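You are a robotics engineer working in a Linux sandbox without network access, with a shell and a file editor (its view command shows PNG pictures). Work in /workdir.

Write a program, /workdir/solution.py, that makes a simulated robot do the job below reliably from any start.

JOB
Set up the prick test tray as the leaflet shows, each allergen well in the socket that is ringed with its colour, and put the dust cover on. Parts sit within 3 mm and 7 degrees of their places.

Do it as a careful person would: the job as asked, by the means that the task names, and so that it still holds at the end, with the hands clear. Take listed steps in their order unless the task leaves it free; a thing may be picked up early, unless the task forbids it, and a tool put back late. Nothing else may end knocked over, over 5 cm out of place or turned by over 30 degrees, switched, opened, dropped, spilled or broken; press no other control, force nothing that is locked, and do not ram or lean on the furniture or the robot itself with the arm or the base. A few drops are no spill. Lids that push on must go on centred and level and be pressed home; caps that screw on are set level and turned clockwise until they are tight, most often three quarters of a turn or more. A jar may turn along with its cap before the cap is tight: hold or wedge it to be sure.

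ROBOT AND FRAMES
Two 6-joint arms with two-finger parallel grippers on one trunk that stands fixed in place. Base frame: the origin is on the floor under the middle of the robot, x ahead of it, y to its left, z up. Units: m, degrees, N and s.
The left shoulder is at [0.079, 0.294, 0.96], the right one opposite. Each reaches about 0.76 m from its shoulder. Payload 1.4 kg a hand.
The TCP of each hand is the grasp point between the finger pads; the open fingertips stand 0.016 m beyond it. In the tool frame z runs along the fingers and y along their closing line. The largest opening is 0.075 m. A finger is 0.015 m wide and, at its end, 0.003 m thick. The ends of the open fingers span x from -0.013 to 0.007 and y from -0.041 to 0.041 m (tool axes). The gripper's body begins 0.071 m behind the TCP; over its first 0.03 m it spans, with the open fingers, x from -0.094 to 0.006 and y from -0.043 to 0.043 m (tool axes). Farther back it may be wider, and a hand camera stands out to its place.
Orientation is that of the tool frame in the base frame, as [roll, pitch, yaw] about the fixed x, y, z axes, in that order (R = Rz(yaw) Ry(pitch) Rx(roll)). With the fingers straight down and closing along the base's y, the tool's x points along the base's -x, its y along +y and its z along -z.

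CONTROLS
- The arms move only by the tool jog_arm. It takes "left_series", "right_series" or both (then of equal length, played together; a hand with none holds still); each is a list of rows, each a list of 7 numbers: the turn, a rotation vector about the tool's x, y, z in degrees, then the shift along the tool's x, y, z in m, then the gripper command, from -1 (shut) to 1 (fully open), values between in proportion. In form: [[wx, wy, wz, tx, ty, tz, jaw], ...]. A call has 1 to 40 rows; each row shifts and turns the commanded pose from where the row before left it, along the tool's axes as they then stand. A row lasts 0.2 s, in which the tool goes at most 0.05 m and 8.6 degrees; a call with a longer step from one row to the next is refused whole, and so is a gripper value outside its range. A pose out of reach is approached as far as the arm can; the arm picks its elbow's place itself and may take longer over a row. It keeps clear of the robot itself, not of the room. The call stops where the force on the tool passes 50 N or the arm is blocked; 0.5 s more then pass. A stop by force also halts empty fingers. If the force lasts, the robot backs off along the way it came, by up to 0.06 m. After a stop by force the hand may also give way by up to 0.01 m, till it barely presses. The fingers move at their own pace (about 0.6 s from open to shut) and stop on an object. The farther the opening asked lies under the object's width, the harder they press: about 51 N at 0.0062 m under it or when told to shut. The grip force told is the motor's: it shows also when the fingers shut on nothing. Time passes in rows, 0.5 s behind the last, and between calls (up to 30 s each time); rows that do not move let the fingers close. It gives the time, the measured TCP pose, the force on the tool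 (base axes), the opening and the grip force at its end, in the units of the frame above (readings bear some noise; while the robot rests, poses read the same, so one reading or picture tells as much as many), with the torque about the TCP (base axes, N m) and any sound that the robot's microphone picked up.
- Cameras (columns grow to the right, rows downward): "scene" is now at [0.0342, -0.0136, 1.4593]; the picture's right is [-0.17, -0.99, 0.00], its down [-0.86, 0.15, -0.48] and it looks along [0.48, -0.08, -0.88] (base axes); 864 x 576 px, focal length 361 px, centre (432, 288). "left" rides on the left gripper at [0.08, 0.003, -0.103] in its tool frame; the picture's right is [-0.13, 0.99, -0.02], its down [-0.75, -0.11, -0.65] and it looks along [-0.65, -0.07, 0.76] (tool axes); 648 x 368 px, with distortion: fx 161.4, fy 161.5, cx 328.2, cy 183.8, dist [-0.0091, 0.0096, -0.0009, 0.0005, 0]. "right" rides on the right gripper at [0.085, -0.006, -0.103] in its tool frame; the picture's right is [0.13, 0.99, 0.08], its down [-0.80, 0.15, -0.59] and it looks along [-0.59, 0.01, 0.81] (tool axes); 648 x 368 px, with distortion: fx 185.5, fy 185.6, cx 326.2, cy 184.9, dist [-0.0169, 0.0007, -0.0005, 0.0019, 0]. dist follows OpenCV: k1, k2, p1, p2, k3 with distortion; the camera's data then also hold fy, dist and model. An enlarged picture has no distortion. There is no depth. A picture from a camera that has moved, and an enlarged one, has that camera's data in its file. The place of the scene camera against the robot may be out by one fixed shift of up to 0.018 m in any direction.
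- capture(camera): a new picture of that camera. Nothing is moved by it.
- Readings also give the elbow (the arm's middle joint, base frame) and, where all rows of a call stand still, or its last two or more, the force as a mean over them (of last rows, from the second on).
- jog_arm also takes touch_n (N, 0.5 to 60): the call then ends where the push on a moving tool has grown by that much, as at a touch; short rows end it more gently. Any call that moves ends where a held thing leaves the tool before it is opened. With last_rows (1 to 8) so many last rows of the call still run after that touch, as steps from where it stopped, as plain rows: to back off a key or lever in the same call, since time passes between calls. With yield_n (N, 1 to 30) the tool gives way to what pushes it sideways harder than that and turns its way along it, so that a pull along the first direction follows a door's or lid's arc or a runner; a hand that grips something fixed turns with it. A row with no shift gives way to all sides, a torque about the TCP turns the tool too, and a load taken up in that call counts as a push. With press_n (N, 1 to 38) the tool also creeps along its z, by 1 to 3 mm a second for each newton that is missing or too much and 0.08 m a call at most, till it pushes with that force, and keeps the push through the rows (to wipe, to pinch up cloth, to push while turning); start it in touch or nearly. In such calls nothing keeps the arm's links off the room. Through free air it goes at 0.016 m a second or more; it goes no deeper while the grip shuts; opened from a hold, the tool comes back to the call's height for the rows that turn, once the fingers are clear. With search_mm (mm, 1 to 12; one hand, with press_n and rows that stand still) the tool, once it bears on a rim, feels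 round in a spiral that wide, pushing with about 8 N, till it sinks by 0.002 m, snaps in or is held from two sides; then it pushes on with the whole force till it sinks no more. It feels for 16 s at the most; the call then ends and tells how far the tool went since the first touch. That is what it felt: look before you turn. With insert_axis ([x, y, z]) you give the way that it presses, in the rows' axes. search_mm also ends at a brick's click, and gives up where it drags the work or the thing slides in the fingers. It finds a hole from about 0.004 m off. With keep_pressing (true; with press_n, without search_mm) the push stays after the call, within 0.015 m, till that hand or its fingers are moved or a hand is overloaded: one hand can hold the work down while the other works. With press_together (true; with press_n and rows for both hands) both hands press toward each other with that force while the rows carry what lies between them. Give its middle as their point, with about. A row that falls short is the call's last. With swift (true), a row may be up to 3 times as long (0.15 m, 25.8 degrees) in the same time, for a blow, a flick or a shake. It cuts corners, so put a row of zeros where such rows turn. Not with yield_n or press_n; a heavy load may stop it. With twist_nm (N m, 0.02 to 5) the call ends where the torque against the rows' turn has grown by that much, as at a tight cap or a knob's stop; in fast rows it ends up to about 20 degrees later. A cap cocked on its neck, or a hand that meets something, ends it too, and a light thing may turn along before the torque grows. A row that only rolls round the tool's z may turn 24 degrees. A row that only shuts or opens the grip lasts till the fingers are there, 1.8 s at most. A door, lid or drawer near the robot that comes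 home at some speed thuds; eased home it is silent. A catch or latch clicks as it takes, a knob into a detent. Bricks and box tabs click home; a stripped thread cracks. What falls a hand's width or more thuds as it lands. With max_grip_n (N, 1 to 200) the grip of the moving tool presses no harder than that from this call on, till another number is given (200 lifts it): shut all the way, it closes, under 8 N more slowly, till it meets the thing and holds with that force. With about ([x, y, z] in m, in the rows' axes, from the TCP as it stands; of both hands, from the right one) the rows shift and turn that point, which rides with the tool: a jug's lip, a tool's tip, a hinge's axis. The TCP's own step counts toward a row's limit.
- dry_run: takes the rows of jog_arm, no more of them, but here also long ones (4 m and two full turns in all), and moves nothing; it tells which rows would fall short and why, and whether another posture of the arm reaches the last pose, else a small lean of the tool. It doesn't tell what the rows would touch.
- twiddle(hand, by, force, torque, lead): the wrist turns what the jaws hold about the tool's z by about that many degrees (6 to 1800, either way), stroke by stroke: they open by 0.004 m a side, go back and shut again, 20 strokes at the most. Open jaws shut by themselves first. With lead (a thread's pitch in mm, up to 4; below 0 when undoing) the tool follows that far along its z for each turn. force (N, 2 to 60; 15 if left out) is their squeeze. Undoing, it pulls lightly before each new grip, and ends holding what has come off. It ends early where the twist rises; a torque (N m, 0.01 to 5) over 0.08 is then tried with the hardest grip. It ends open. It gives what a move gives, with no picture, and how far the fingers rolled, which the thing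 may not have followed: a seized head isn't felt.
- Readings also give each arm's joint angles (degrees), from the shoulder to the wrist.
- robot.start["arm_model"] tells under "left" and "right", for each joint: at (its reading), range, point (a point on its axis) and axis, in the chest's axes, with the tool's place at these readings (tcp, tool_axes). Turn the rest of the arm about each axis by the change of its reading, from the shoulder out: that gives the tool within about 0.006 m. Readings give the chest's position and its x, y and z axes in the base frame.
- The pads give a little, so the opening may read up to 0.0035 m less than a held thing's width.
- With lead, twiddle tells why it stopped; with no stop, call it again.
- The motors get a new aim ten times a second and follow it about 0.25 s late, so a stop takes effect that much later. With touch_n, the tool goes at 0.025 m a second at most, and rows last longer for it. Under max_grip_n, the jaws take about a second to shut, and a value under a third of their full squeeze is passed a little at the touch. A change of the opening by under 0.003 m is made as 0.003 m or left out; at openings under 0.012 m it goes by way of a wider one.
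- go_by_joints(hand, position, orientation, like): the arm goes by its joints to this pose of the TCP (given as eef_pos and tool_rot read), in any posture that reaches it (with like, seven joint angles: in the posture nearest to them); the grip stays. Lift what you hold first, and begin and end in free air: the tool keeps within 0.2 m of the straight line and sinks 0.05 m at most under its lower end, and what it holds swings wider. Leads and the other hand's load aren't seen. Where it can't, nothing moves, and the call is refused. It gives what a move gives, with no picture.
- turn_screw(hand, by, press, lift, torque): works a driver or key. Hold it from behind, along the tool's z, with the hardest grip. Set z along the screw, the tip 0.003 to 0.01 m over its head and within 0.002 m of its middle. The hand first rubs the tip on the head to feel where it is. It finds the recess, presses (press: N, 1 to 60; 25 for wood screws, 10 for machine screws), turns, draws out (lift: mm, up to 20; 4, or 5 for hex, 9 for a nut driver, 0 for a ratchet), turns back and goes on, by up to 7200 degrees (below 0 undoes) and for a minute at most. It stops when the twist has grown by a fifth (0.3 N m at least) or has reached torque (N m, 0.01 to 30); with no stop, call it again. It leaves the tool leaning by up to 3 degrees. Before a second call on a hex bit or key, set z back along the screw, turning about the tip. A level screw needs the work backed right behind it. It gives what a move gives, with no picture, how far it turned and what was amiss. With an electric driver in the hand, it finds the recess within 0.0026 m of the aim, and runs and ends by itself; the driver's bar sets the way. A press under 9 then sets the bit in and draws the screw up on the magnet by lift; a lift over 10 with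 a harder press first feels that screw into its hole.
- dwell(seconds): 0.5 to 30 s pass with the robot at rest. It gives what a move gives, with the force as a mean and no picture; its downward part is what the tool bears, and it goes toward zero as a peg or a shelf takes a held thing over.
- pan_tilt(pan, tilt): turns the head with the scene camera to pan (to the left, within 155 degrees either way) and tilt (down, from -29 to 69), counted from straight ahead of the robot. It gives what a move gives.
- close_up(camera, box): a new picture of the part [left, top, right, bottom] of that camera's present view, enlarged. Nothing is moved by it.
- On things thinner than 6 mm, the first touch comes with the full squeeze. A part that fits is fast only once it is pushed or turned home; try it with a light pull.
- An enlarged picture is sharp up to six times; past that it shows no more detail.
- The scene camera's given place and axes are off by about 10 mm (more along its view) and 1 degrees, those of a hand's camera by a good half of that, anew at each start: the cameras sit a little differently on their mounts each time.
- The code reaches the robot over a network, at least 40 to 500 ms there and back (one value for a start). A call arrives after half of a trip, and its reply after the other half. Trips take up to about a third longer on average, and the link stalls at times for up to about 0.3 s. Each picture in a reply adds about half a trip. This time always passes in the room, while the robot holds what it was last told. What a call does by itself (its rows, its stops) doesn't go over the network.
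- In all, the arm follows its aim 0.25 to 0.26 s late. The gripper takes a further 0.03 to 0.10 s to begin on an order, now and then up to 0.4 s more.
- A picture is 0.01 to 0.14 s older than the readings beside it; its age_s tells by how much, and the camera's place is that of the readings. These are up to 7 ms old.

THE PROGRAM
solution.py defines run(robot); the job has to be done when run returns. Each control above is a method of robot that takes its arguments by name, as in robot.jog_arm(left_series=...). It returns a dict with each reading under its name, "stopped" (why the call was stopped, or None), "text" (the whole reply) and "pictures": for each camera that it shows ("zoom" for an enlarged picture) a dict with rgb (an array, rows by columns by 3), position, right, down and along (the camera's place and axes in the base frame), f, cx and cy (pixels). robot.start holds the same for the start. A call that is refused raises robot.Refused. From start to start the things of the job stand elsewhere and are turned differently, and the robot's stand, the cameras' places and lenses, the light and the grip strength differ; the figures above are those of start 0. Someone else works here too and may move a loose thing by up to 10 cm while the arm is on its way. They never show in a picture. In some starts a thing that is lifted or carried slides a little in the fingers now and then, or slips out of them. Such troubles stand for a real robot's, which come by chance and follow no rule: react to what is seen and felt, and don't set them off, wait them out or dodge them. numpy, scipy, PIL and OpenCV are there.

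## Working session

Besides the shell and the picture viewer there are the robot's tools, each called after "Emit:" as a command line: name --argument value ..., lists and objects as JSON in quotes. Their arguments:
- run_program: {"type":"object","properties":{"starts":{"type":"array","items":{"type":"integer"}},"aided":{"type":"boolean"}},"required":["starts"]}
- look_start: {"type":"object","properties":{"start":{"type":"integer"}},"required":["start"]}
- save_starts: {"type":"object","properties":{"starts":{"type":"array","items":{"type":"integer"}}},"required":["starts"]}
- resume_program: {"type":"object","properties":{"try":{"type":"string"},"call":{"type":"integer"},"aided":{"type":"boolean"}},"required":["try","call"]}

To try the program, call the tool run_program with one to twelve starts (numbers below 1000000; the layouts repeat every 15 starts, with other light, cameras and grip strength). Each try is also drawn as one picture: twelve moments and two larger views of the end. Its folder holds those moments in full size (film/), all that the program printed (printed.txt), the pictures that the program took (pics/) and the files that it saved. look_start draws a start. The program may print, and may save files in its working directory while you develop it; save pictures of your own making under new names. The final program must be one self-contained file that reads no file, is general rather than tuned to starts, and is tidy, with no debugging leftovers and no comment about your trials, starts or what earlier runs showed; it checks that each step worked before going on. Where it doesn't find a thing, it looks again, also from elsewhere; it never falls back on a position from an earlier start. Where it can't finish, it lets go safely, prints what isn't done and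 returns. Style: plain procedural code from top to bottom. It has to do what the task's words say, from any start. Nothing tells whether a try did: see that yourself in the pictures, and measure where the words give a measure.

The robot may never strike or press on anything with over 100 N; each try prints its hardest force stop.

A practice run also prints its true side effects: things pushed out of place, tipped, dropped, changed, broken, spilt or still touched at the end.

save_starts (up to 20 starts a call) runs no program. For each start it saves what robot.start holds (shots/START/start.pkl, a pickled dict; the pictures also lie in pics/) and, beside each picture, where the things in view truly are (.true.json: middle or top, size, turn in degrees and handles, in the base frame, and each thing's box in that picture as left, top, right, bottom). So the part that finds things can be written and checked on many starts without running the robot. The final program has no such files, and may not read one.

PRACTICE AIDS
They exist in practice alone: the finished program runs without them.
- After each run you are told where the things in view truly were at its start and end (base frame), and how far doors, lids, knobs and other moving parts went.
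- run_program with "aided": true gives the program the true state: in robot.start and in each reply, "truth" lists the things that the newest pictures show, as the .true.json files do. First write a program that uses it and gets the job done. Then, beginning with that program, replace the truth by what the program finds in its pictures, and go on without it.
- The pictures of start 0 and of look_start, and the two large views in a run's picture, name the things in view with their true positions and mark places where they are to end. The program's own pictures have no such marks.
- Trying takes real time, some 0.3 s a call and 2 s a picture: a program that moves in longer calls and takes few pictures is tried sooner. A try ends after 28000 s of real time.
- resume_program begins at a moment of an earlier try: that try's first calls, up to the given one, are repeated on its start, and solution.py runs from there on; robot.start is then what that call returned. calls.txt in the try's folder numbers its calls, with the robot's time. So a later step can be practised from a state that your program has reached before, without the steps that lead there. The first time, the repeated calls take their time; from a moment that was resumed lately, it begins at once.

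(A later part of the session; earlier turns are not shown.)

Emit:
run_program --starts '[2,8,9,1,4]' --aided true

```text
start 2: the program ran to its end; ended at 1160 s after 539 calls; force stops 0; side effects: none; picture: runs/016_start2/film.png
truly, at the start (base frame, m): allergen well middle [0.26, 0.299, 0.765], turned 144.0 degrees; allergen well middle [0.368, 0.259, 0.773], turned -112.0 degrees; allergen well middle [0.49, 0.202, 0.773], turned 15.0 degrees; allergen well middle [0.564, 0.076, 0.773], turned 172.0 degrees; allergen well middle [0.425, 0.262, 0.773], turned 37.0 degrees; allergen well middle [0.543, 0.175, 0.773], turned 13.0 degrees; allergen well middle [0.269, -0.073, 0.773], turned -18.0 degrees; allergen well middle [0.533, 0.258, 0.773], turned 173.0 degrees; allergen well middle [0.3, 0.287, 0.773], turned -138.0 degrees; allergen well middle [0.343, 0.138, 0.773], turned 25.0 degrees; guide plate middle [0.352, 0.01, 0.78], turned 91.0 degrees; twin applicator middle [0.347, -0.145, 0.782], turned 177.0 degrees; twin applicator middle [0.382, -0.147, 0.782], turned 177.0 degrees; twin applicator middle [0.418, -0.149, 0.782], turned 177.0 degrees; twin applicator middle [0.453, -0.15, 0.782], turned -1.0 degrees; twin applicator middle [0.489, -0.152, 0.782], turned 177.0 degrees
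truly, at the end (base frame, m): allergen well middle [0.508, 0.072, 0.779], turned 144.0 degrees; allergen well middle [0.506, 0.036, 0.779], turned 153.0 degrees; allergen well middle [0.504, 0.001, 0.779], turned -29.0 degrees; allergen well middle [0.503, -0.035, 0.779], turned 89.0 degrees; allergen well middle [0.502, -0.071, 0.779], turned 89.0 degrees; allergen well middle [0.469, 0.073, 0.779], turned -58.0 degrees; allergen well middle [0.467, 0.038, 0.779], turned -172.0 degrees; allergen well middle [0.465, 0.003, 0.779], turned -150.0 degrees; allergen well middle [0.464, -0.033, 0.779], turned 174.0 degrees; allergen well middle [0.462, -0.069, 0.779], turned 1.0 degrees; guide plate middle [0.485, 0.001, 0.798], turned 88.0 degrees; twin applicator middle [0.49, 0.074, 0.8], turned 88.0 degrees; twin applicator middle [0.487, 0.038, 0.8], turned -92.0 degrees; twin applicator middle [0.483, 0.002, 0.8], turned -93.0 degrees; twin applicator middle [0.484, -0.035, 0.8], turned 87.0 degrees; twin applicator middle [0.481, -0.071, 0.8], turned -94.0 degrees
['black well: it did not go into its seat'] calls 539 real 1315 cpu 84

start 8: the program ran to its end; ended at 902 s after 412 calls; force stops 0; side effects: pt cover is still touched; picture: runs/016_start8/film.png
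truly, at the start (base frame, m): allergen well middle [0.265, 0.182, 0.751], turned 51.0 degrees; allergen well middle [0.472, 0.443, 0.759], turned 24.0 degrees; allergen well middle [0.254, 0.417, 0.759], turned 105.0 degrees; allergen well middle [0.481, 0.337, 0.759], turned 54.0 degrees; allergen well middle [0.284, 0.112, 0.751], turned -86.0 degrees; allergen well middle [0.408, 0.343, 0.759], turned 105.0 degrees; allergen well middle [0.355, 0.358, 0.759], turned -39.0 degrees; allergen well middle [0.256, 0.308, 0.759], turned 0.0 degrees; allergen well middle [0.449, 0.385, 0.759], turned 59.0 degrees; allergen well middle [0.27, 0.267, 0.759], turned 19.0 degrees; guide plate middle [0.36, 0.181, 0.766], turned -77.0 degrees; twin applicator middle [0.417, 0.025, 0.768], turned -165.0 degrees; twin applicator middle [0.452, 0.034, 0.768], turned -165.0 degrees; twin applicator middle [0.486, 0.043, 0.768], turned -165.0 degrees; twin applicator middle [0.52, 0.053, 0.768], turned -165.0 degrees; twin applicator middle [0.555, 0.062, 0.768], turned -165.0 degrees
truly, at the end (base frame, m): allergen well middle [0.506, 0.281, 0.765], turned 32.0 degrees; allergen well middle [0.514, 0.247, 0.765], turned -74.0 degrees; allergen well middle [0.523, 0.212, 0.765], turned -8.0 degrees; allergen well middle [0.531, 0.178, 0.765], turned 68.0 degrees; allergen well middle [0.539, 0.143, 0.765], turned 139.0 degrees; allergen well middle [0.467, 0.272, 0.765], turned -40.0 degrees; allergen well middle [0.475, 0.237, 0.765], turned -149.0 degrees; allergen well middle [0.484, 0.202, 0.765], turned 176.0 degrees; allergen well middle [0.492, 0.168, 0.765], turned -149.0 degrees; allergen well middle [0.501, 0.133, 0.765], turned -78.0 degrees; guide plate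 middle [0.503, 0.208, 0.783], turned -78.0 degrees; twin applicator middle [0.495, 0.244, 0.786], turned 103.0 degrees; twin applicator middle [0.488, 0.277, 0.787], turned 101.0 degrees; twin applicator middle [0.504, 0.209, 0.786], turned 103.0 degrees; twin applicator middle [0.512, 0.172, 0.786], turned 102.0 degrees; twin applicator middle [0.52, 0.138, 0.786], turned 101.0 degrees
 "solution.py", line 1364, in put
    arm, target, hover = move["arm"], move["target"], HOVER[part["kind"]] * MM
                         ~~~~^^^^^^^
TypeError: 'NoneType' object is not subscriptable

['cover: it did not go into its seat'] calls 412 real 1218 cpu 65

start 9: the program ran to its end; ended at 982 s after 463 calls; force stops 0; side effects: none; picture: runs/016_start9/film.png
truly, at the start (base frame, m): allergen well middle [0.539, 0.08, 0.765], turned -172.0 degrees; allergen well middle [0.654, 0.157, 0.765], turned -44.0 degrees; allergen well middle [0.326, 0.174, 0.757], turned 53.0 degrees; allergen well middle [0.347, 0.13, 0.765], turned -90.0 degrees; allergen well middle [0.428, 0.04, 0.765], turned 116.0 degrees; allergen well middle [0.613, 0.029, 0.765], turned 26.0 degrees; allergen well middle [0.424, 0.101, 0.765], turned -16.0 degrees; allergen well middle [0.586, 0.048, 0.765], turned 156.0 degrees; allergen well middle [0.352, -0.06, 0.765], turned -79.0 degrees; allergen well middle [0.395, 0.149, 0.765], turned 34.0 degrees; guide plate middle [0.416, -0.124, 0.772], turned -79.0 degrees; twin applicator middle [0.441, -0.257, 0.774], turned -179.0 degrees; twin applicator middle [0.475, -0.256, 0.774], turned -179.0 degrees; twin applicator middle [0.51, -0.255, 0.774], turned -179.0 degrees; twin applicator middle [0.545, -0.255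, 0.774], turned -179.0 degrees; twin applicator middle [0.58, -0.254, 0.774], turned -179.0 degrees
truly, at the end (base frame, m): allergen well middle [0.583, -0.034, 0.771], turned -103.0 degrees; allergen well middle [0.584, -0.069, 0.771], turned -78.0 degrees; allergen well middle [0.585, -0.104, 0.771], turned 101.0 degrees; allergen well middle [0.586, -0.138, 0.771], turned -42.0 degrees; allergen well middle [0.587, -0.173, 0.771], turned 105.0 degrees; allergen well middle [0.545, -0.035, 0.771], turned -4.0 degrees; allergen well middle [0.545, -0.069, 0.771], turned 29.0 degrees; allergen well middle [0.546, -0.104, 0.771], turned -168.0 degrees; allergen well middle [0.547, -0.139, 0.771], turned -58.0 degrees; allergen well middle [0.548, -0.174, 0.771], turned 98.0 degrees; guide plate middle [0.565, -0.103, 0.789], turned -89.0 degrees; twin applicator middle [0.564, -0.068, 0.792], turned -89.0 degrees; twin applicator middle [0.565, -0.104, 0.792], turned -89.0 degrees; twin applicator middle [0.568, -0.174, 0.792], turned -88.0 degrees; twin applicator middle [0.563, -0.035, 0.792], turned -89.0 degrees; twin applicator middle [0.567, -0.138, 0.792], turned -89.0 degrees
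['red well: it slid in the fingers'] calls 463 real 1100 cpu 61

start 1: the program ran to its end; ended at 987 s after 448 calls; force stops 0; side effects: none; picture: runs/016_start1/film.png
truly, at the start (base frame, m): allergen well middle [0.308, 0.118, 0.764], turned -82.0 degrees; allergen well middle [0.626, 0.299, 0.747], turned 173.0 degrees; allergen well middle [0.606, 0.174, 0.764], turned -117.0 degrees; allergen well middle [0.291, 0.02, 0.756], turned 126.0 degrees; allergen well middle [0.55, 0.167, 0.764], turned 7.0 degrees; allergen well middle [0.288, 0.212, 0.756], turned -9.0 degrees; allergen well middle [0.504, 0.163, 0.764], turned 171.0 degrees; allergen well middle [0.599, 0.122, 0.763], turned -111.0 degrees; allergen well middle [0.491, 0.223, 0.764], turned 100.0 degrees; allergen well middle [0.619, -0.006, 0.763], turned 112.0 degrees; guide plate middle [0.366, -0.004, 0.77], turned 99.0 degrees; twin applicator middle [0.39, -0.152, 0.773], turned -3.0 degrees; twin applicator middle [0.426, -0.152, 0.773], turned -179.0 degrees; twin applicator middle [0.461, -0.153, 0.773], turned 179.0 degrees; twin applicator middle [0.497, -0.154, 0.773], turned 179.0 degrees; twin applicator middle [0.532, -0.154, 0.773], turned 179.0 degrees
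truly, at the end (base frame, m): allergen well middle [0.545, 0.07, 0.769], turned -83.0 degrees; allergen well middle [0.545, 0.035, 0.769], turned 125.0 degrees; allergen well middle [0.543, 0.0, 0.769], turned -175.0 degrees; allergen well middle [0.543, -0.036, 0.769], turned 138.0 degrees; allergen well middle [0.542, -0.072, 0.769], turned -65.0 degrees; allergen well middle [0.506, 0.071, 0.769], turned -142.0 degrees; allergen well middle [0.505, 0.036, 0.769], turned 159.0 degrees; allergen well middle [0.504, 0.0, 0.769], turned -5.0 degrees; allergen well middle [0.503, -0.035, 0.769], turned 112.0 degrees; allergen well middle [0.502, -0.071, 0.769], turned 41.0 degrees; guide plate middle [0.524, -0.001, 0.788], turned 89.0 degrees; twin applicator middle [0.523, -0.036, 0.791], turned 88.0 degrees; twin applicator middle [0.526, 0.071, 0.791], turned 89.0 degrees; twin applicator middle [0.525, 0.036, 0.791], turned -91.0 degrees; twin applicator middle [0.522, 0.001, 0.791], turned -91.0 degrees; twin applicator middle [0.523, -0.071, 0.791], turned -89.0 degrees
[] calls 448 real 1080 cpu 63

start 4: the program ran to its end; ended at 730 s after 291 calls; force stops 0; side effects: none; picture: runs/016_start4/film.png
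truly, at the start (base frame, m): allergen well middle [0.491, 0.201, 0.769], turned 140.0 degrees; allergen well middle [0.328, 0.184, 0.769], turned 102.0 degrees; allergen well middle [0.307, 0.216, 0.769], turned -96.0 degrees; allergen well middle [0.306, 0.159, 0.769], turned -2.0 degrees; allergen well middle [0.561, 0.08, 0.769], turned -12.0 degrees; allergen well middle [0.219, 0.201, 0.753], turned 99.0 degrees; allergen well middle [0.535, 0.207, 0.769], turned 111.0 degrees; allergen well middle [0.24, 0.256, 0.761], turned 116.0 degrees; allergen well middle [0.443, 0.248, 0.769], turned 16.0 degrees; allergen well middle [0.538, 0.279, 0.769], turned -32.0 degrees; guide plate middle [0.372, -0.019, 0.775], turned 87.0 degrees; twin applicator middle [0.394, -0.154, 0.777], turned -171.0 degrees; twin applicator middle [0.427, -0.149, 0.777], turned -171.0 degrees; twin applicator middle [0.459, -0.144, 0.777], turned 9.0 degrees; twin applicator middle [0.492, -0.139, 0.777], turned -171.0 degrees; twin applicator middle [0.525, -0.134, 0.777], turned -171.0 degrees
truly, at the end (base frame, m): allergen well middle [0.501, 0.074, 0.774], turned 57.0 degrees; allergen well middle [0.506, 0.041, 0.774], turned -4.0 degrees; allergen well middle [0.511, 0.008, 0.774], turned -91.0 degrees; allergen well middle [0.516, -0.025, 0.774], turned 22.0 degrees; allergen well middle [0.522, -0.057, 0.774], turned -81.0 degrees; allergen well middle [0.465, 0.068, 0.774], turned 41.0 degrees; allergen well middle [0.535, 0.207, 0.769], turned 111.0 degrees; allergen well middle [0.24, 0.256, 0.761], turned 116.0 degrees; allergen well middle [0.444, 0.248, 0.769], turned 16.0 degrees; allergen well middle [0.538, 0.279, 0.769], turned -32.0 degrees; guide plate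 middle [0.373, -0.019, 0.775], turned 87.0 degrees; twin applicator middle [0.394, -0.154, 0.777], turned -171.0 degrees; twin applicator middle [0.427, -0.149, 0.777], turned -171.0 degrees; twin applicator middle [0.46, -0.144, 0.777], turned 9.0 degrees; twin applicator middle [0.493, -0.139, 0.777], turned -171.0 degrees; twin applicator middle [0.526, -0.134, 0.777], turned -171.0 degrees
cell, part)
    ~~~~~~~~~^^^^^^^^^^^^
  File "solution.py", line 1408, in seat_part
    raise RuntimeError(f"the {name_of(part)} could not be seated")
RuntimeError: the white well could not be seated

['white well: it has moved', 'white well: it slipped out of the fingers', 'white well: it is not where it was seen', 'white well: it is not where it was seen', 'white well: it is not where it was seen', 'white well: it is not where it was seen', 'white well: it is not where it was seen'] calls 291 real 787 cpu 108
```

```bash
cd /workdir; ls; ls runs | tail -20; wc -l src/*.py solution.py
```

```text
__pycache__
cal
dev
pics
runs
shots
solution.py
src
start0
survey
012_start4
012_start5
012_start6
012_start8
012_start9
013_start2
013_start3
013_start8
014_start3
015_start1
015_start12
015_start2
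015_start4
015_start8
015_start9
016_start1
016_start2
016_start4
016_start8
016_start9
    78 src/10_base.py
   143 src/20_shapes.py
   162 src/30_vision.py
    51 src/40_kinematics.py
    80 src/42_room.py
   116 src/44_motion.py
   221 src/50_survey.py
   171 src/60_calibrate.py
   138 src/70_plan.py
    77 src/75_sight.py
   141 src/80_handle.py
    47 src/90_run.py
  1504 solution.py
  2929 total
```

```bash
cd /workdir; cat src/10_base.py src/20_shapes.py
```

```text
"""Sets up the prick test tray: wells by colour, guide plate, twin applicators, dust cover.

Poses are 4 x 4 matrices in the base frame, in metres. The shapes of the kit are given in millimetres at
its nominal size; its true scale, all places and the errors of arms and cameras are measured in each run.
"""
import itertools

import cv2
import numpy as np
from scipy.optimize import least_squares, linear_sum_assignment
from scipy.spatial import ConvexHull
from scipy.spatial.transform import Rotation

MM = 0.001
UP = np.array([0.0, 0.0, 1.0])


class Mishap(Exception):
    """A step did not work, and the part has to be handled anew."""


# ---------------------------------------------------------------- poses

def pose(rot=np.eye(3), pos=(0, 0, 0)):
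    out = np.eye(4)
    out[:3, :3] = rot
    out[:3, 3] = pos
    return out


def shift(x, y, z):
    return pose(pos=(x, y, z))


def turn(vec):
    return cv2.Rodrigues(np.array(vec, float))[0]


def turn_vec(rot):
    return Rotation.from_matrix(rot[..., :3, :3]).as_rotvec()


def spin(degrees, axis=UP):
    return pose(turn(np.radians(degrees) * np.array(axis)))


def inv(t):
    return pose(t[:3, :3].T, -t[:3, :3].T @ t[:3, 3])


def apply(t, pts):
    return np.asarray(pts) @ t[:3, :3].T + t[:3, 3]


def unit(v):
    return v / (np.linalg.norm(v, axis=-1, keepdims=True) + 1e-12)


def nudged(t, step):
    """The pose turned about its own origin by step[:3] and shifted by step[3:], in base axes."""
    return pose(turn(step[:3]) @ t[:3, :3], t[:3, 3] + step[3:])


def offset(a, b):
    """The step that nudges pose a to pose b."""
    return np.r_[turn_vec(b[:3, :3] @ a[:3, :3].T), b[:3, 3] - a[:3, 3]]


def heading(v):
    return np.degrees(np.arctan2(v[1], v[0]))


def wrapped(degrees):
    return (degrees + 180) % 360 - 180


def tilt_of(t):
    return np.degrees(np.arccos(np.clip(t[2, 2], -1, 1)))


# ---------------------------------------------------------------- shapes

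WELL_COLOURS = dict(red=(110, 44, 40), brown=(74, 56, 41), green=(46, 94, 55), orange=(135, 82, 38),
                    black=(40, 43, 41), white=(148, 148, 142), blue=(41, 62, 105), yellow=(137, 118, 40),
                    pink=(141, 89, 102), purple=(74, 52, 92))
GREY, BLUE, TEAL = (128, 128, 128), (85, 120, 175), (60, 150, 155)
SOCKETS = [(x, y) for x in (20, -20) for y in (72, 36, 0, -36, -72)]
RING_R, PLATE_HOLE_R = 15.8, 10.9
MAT_THICKNESS = 0.008
WELL_PROFILE = [(5.2, 15.0), (5.9, 19.0), (8.0, 19.0), (10.0, 17.0), (10.0, -17.4), (8.3, -19.0), (0.0, -19.0)]
# Blocks of each part: middle x and y, half sizes in x and y, bottom, top, colour.
BLOCKS = dict(
    tray=[(0, 0, 48, 101.9, -8.8, 0, GREY), (0, 0, 53.8, 107.9, -19.5, -8.8, GREY),
          (0, 94, 35.8, 4.8, 0, 7.3, GREY), (0, -94, 35.8, 4.8, 0, 7.3, GREY)],
    plate=[(0, 0, 41.8, 99, -6, 0, BLUE), (0, 96, 15.6, 2.8, 0, 21.7, BLUE), (0, -96, 15.6, 2.8, 0, 21.7, BLUE)],
    applicator=[(0, 0, 26.7, 4.8, 0, 5.8, TEAL), (0, 0, 11.7, 2.4, 5.8, 26.4, TEAL),
                (20, 0, 2.6, 2.6, -21, 0, TEAL), (-20, 0, 2.6, 2.6, -21, 0, TEAL)],
    cover=[(0, 0, 51.9, 105.9, 0, 65.7, GREY), (0, 0, 5.4, 21.6, 65.7, 84.4, BLUE)],
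    rack=[(0, 0, 89.9, 31.8, -26, 0, GREY)],
    spacers=[(0, 0, 42, 75, -18, -6, GREY)],
    mat=[(0, 0, 164, 299.6, -8, 0, GREY)])


def chroma(rgb):
    """Colour without brightness, as two opponent log ratios."""
    v = np.log(np.asarray(rgb, np.float32) + 8)
    return np.stack([v[..., 0] - v[..., 1], (v[..., 0] + v[..., 1]) / 2 - v[..., 2]], -1)


def hue_of(rgb):
    """Direction of the chroma, fading to zero for grey."""
    c = chroma(rgb)
    return c / np.sqrt((c * c).sum(-1, keepdims=True) + 0.06)


def planes_of(corners):
    """A convex solid as rows (normal, offset); points inside it lie below all of them."""
    planes = ConvexHull(corners).equations
    return planes[np.unique(planes.round(5), axis=0, return_index=True)[1]]


def placed(planes, t):
    return planes @ inv(t)


def block_corners(x, y, half_x, half_y, low, high):
    return np.array(list(itertools.product((x - half_x, x + half_x), (y - half_y, y + half_y), (low, high))), float)


def spokes(count):
    a = (np.arange(count) + 0.5) * 2 * np.pi / count
    return np.c_[np.cos(a), np.sin(a), np.zeros(count)]


def edge_rows(points, tangent, face_a, face_b, colour):
    """Edge samples, one a row: point, tangent, the normals of the two faces that meet there, hue."""
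    return np.hstack([points] + [np.broadcast_to(v, (len(points), np.shape(v)[-1]))
                                 for v in (tangent, face_a, face_b, hue_of(colour))])


def block_edges(block, spacing):
    corners = block_corners(*block[:6])
    middle, half, axes = corners.mean(0), np.ptp(corners, axis=0) / 2, np.eye(3)
    rows = []
    for k, sign_a, sign_b in itertools.product(range(3), (-1, 1), (-1, 1)):
        count = int(min(2 * half[k] / spacing, 6 + half[k] / spacing))
        along = ((np.arange(count) + 0.5) * 2 / max(count, 1) - 1) * (half[k] - 1)
        a, b = sign_a * axes[k - 1], sign_b * axes[k - 2]
        rows.append(edge_rows(middle + (a + b) * half + along[:, None] * axes[k], axes[k], a, b, block[6]))
    return rows


def circle_edges(centre, radius, face_a, face_b, colour, count):
    """A level circle; the faces' normals are given as (outward, up)."""
    out = spokes(count)
    return edge_rows(out * radius + centre, np.cross(UP, out),
                     unit(out * face_a[0] + UP * face_a[1]), unit(out * face_b[0] + UP * face_b[1]), colour)


def make_part(kind, scale, place, colour=None):
    """A thing of the kit with its edges and its solids in its own frame."""
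    if kind == "well":
        faces = [(a[1] - b[1], b[0] - a[0]) for a, b in zip(WELL_PROFILE, WELL_PROFILE[1:])]
        rows = [circle_edges((0, 0, z), r, a, b, WELL_COLOURS.get(colour, GREY), 32)
                for (r, z), a, b in zip(WELL_PROFILE[1:], faces, faces[1:])]
        corners = [np.vstack([spokes(12) * r + UP * z for r, z in WELL_PROFILE[2:-1]])]
    else:
        spacing = dict(tray=8, plate=5, applicator=2, cover=3, rack=6).get(kind, 14)
        rows = [row for block in BLOCKS[kind] for row in block_edges(block, spacing)]
        corners = [block_corners(*block[:6]) for block in BLOCKS[kind]]
    if kind == "tray":
        rows += [circle_edges((x, y, 0), RING_R, (0.1, 1), (0.1, 1), WELL_COLOURS.get(name, GREY), 24)
                 for (x, y), name in zip(SOCKETS, colour or [None] * 10) if name != "white"]
    if kind == "plate":
        rows += [circle_edges((x, y, 0), PLATE_HOLE_R, (-0.1, 1), (-0.1, 1), BLUE, 20) for x, y in SOCKETS]
    edges = np.vstack(rows)
    edges[:, :3] *= scale * MM
    corners = [c * scale * MM for c in corners]
    return dict(kind=kind, colour=colour, pose=place, mm=scale * MM, edges=edges, corners=corners,
                solids=[planes_of(c) for c in corners], seated=False)


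def solids_of(parts, opaque=False):
    """The parts' solids in the base frame; with opaque, without the clear shell of the cover."""
    return [placed(planes, part["pose"]) for part in parts
            for planes in part["solids"][int(opaque and part["kind"] == "cover"):]]


def hidden(eye, pts, solids, margin):
    """Which points have one of the solids, grown by the margin, between them and the eye."""
    out = np.zeros(len(pts), bool)
    for planes in solids:
        at_eye = planes[:, :3] @ eye + planes[:, 3] - margin
        rate = (pts - eye) @ planes[:, :3].T + 1e-12
        cross = -at_eye / rate
        enter = np.where(rate < 0, cross, 0).max(1)
        leave = np.where(rate > 0, cross, 1).min(1)
        out |= (enter < np.minimum(leave, 1)) & (leave > 0)
    return out


def visible_edges(part, place, eye, blockers):
    """Points, tangents, outward directions and hues of the part's edges that the eye can see."""
    edges, mm = part["edges"], part["mm"]
    local = apply(inv(place), eye)
    view = unit(local - edges[:, :3])
    facing = np.sort([(edges[:, k:k + 3] * view).sum(1) for k in (6, 9)], axis=0)
    edges = edges[(facing[1] > 0.1) & ((facing[0] < 0.02) | (facing[0] > 0.25))]
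    edges = edges[~hidden(local, edges[:, :3], part["solids"], -0.3 * MM)]
    if part["kind"] == "well" and np.hypot(*local[:2]) > 15 * mm:
        towards, spread = np.arctan2(local[1], local[0]), np.arccos(10 * mm / np.hypot(*local[:2]))
        heights = np.linspace(-15, 14, 14)[:, None] * UP
        for out in [np.array([np.cos(a), np.sin(a), 0]) for a in (towards - spread, towards + spread)]:
            colour = WELL_COLOURS.get(part["colour"], GREY)
            edges = np.vstack([edges, edge_rows((out * 10 + heights) * mm, UP, out, out, colour)])
    outward = edges[:, 6:9] + edges[:, 9:12]
    flat = (edges[:, 6:9] == edges[:, 9:12]).all(1)
    outward[flat, 2] = 0
    pts, rot = apply(place, edges[:, :3]), place[:3, :3]
    seen = ~hidden(eye, pts + unit(eye - pts) * 4 * MM, blockers, 1.0 * MM)
    return pts[seen], edges[seen, 3:6] @ rot.T, outward[seen] @ rot.T, edges[seen, 12:]
```

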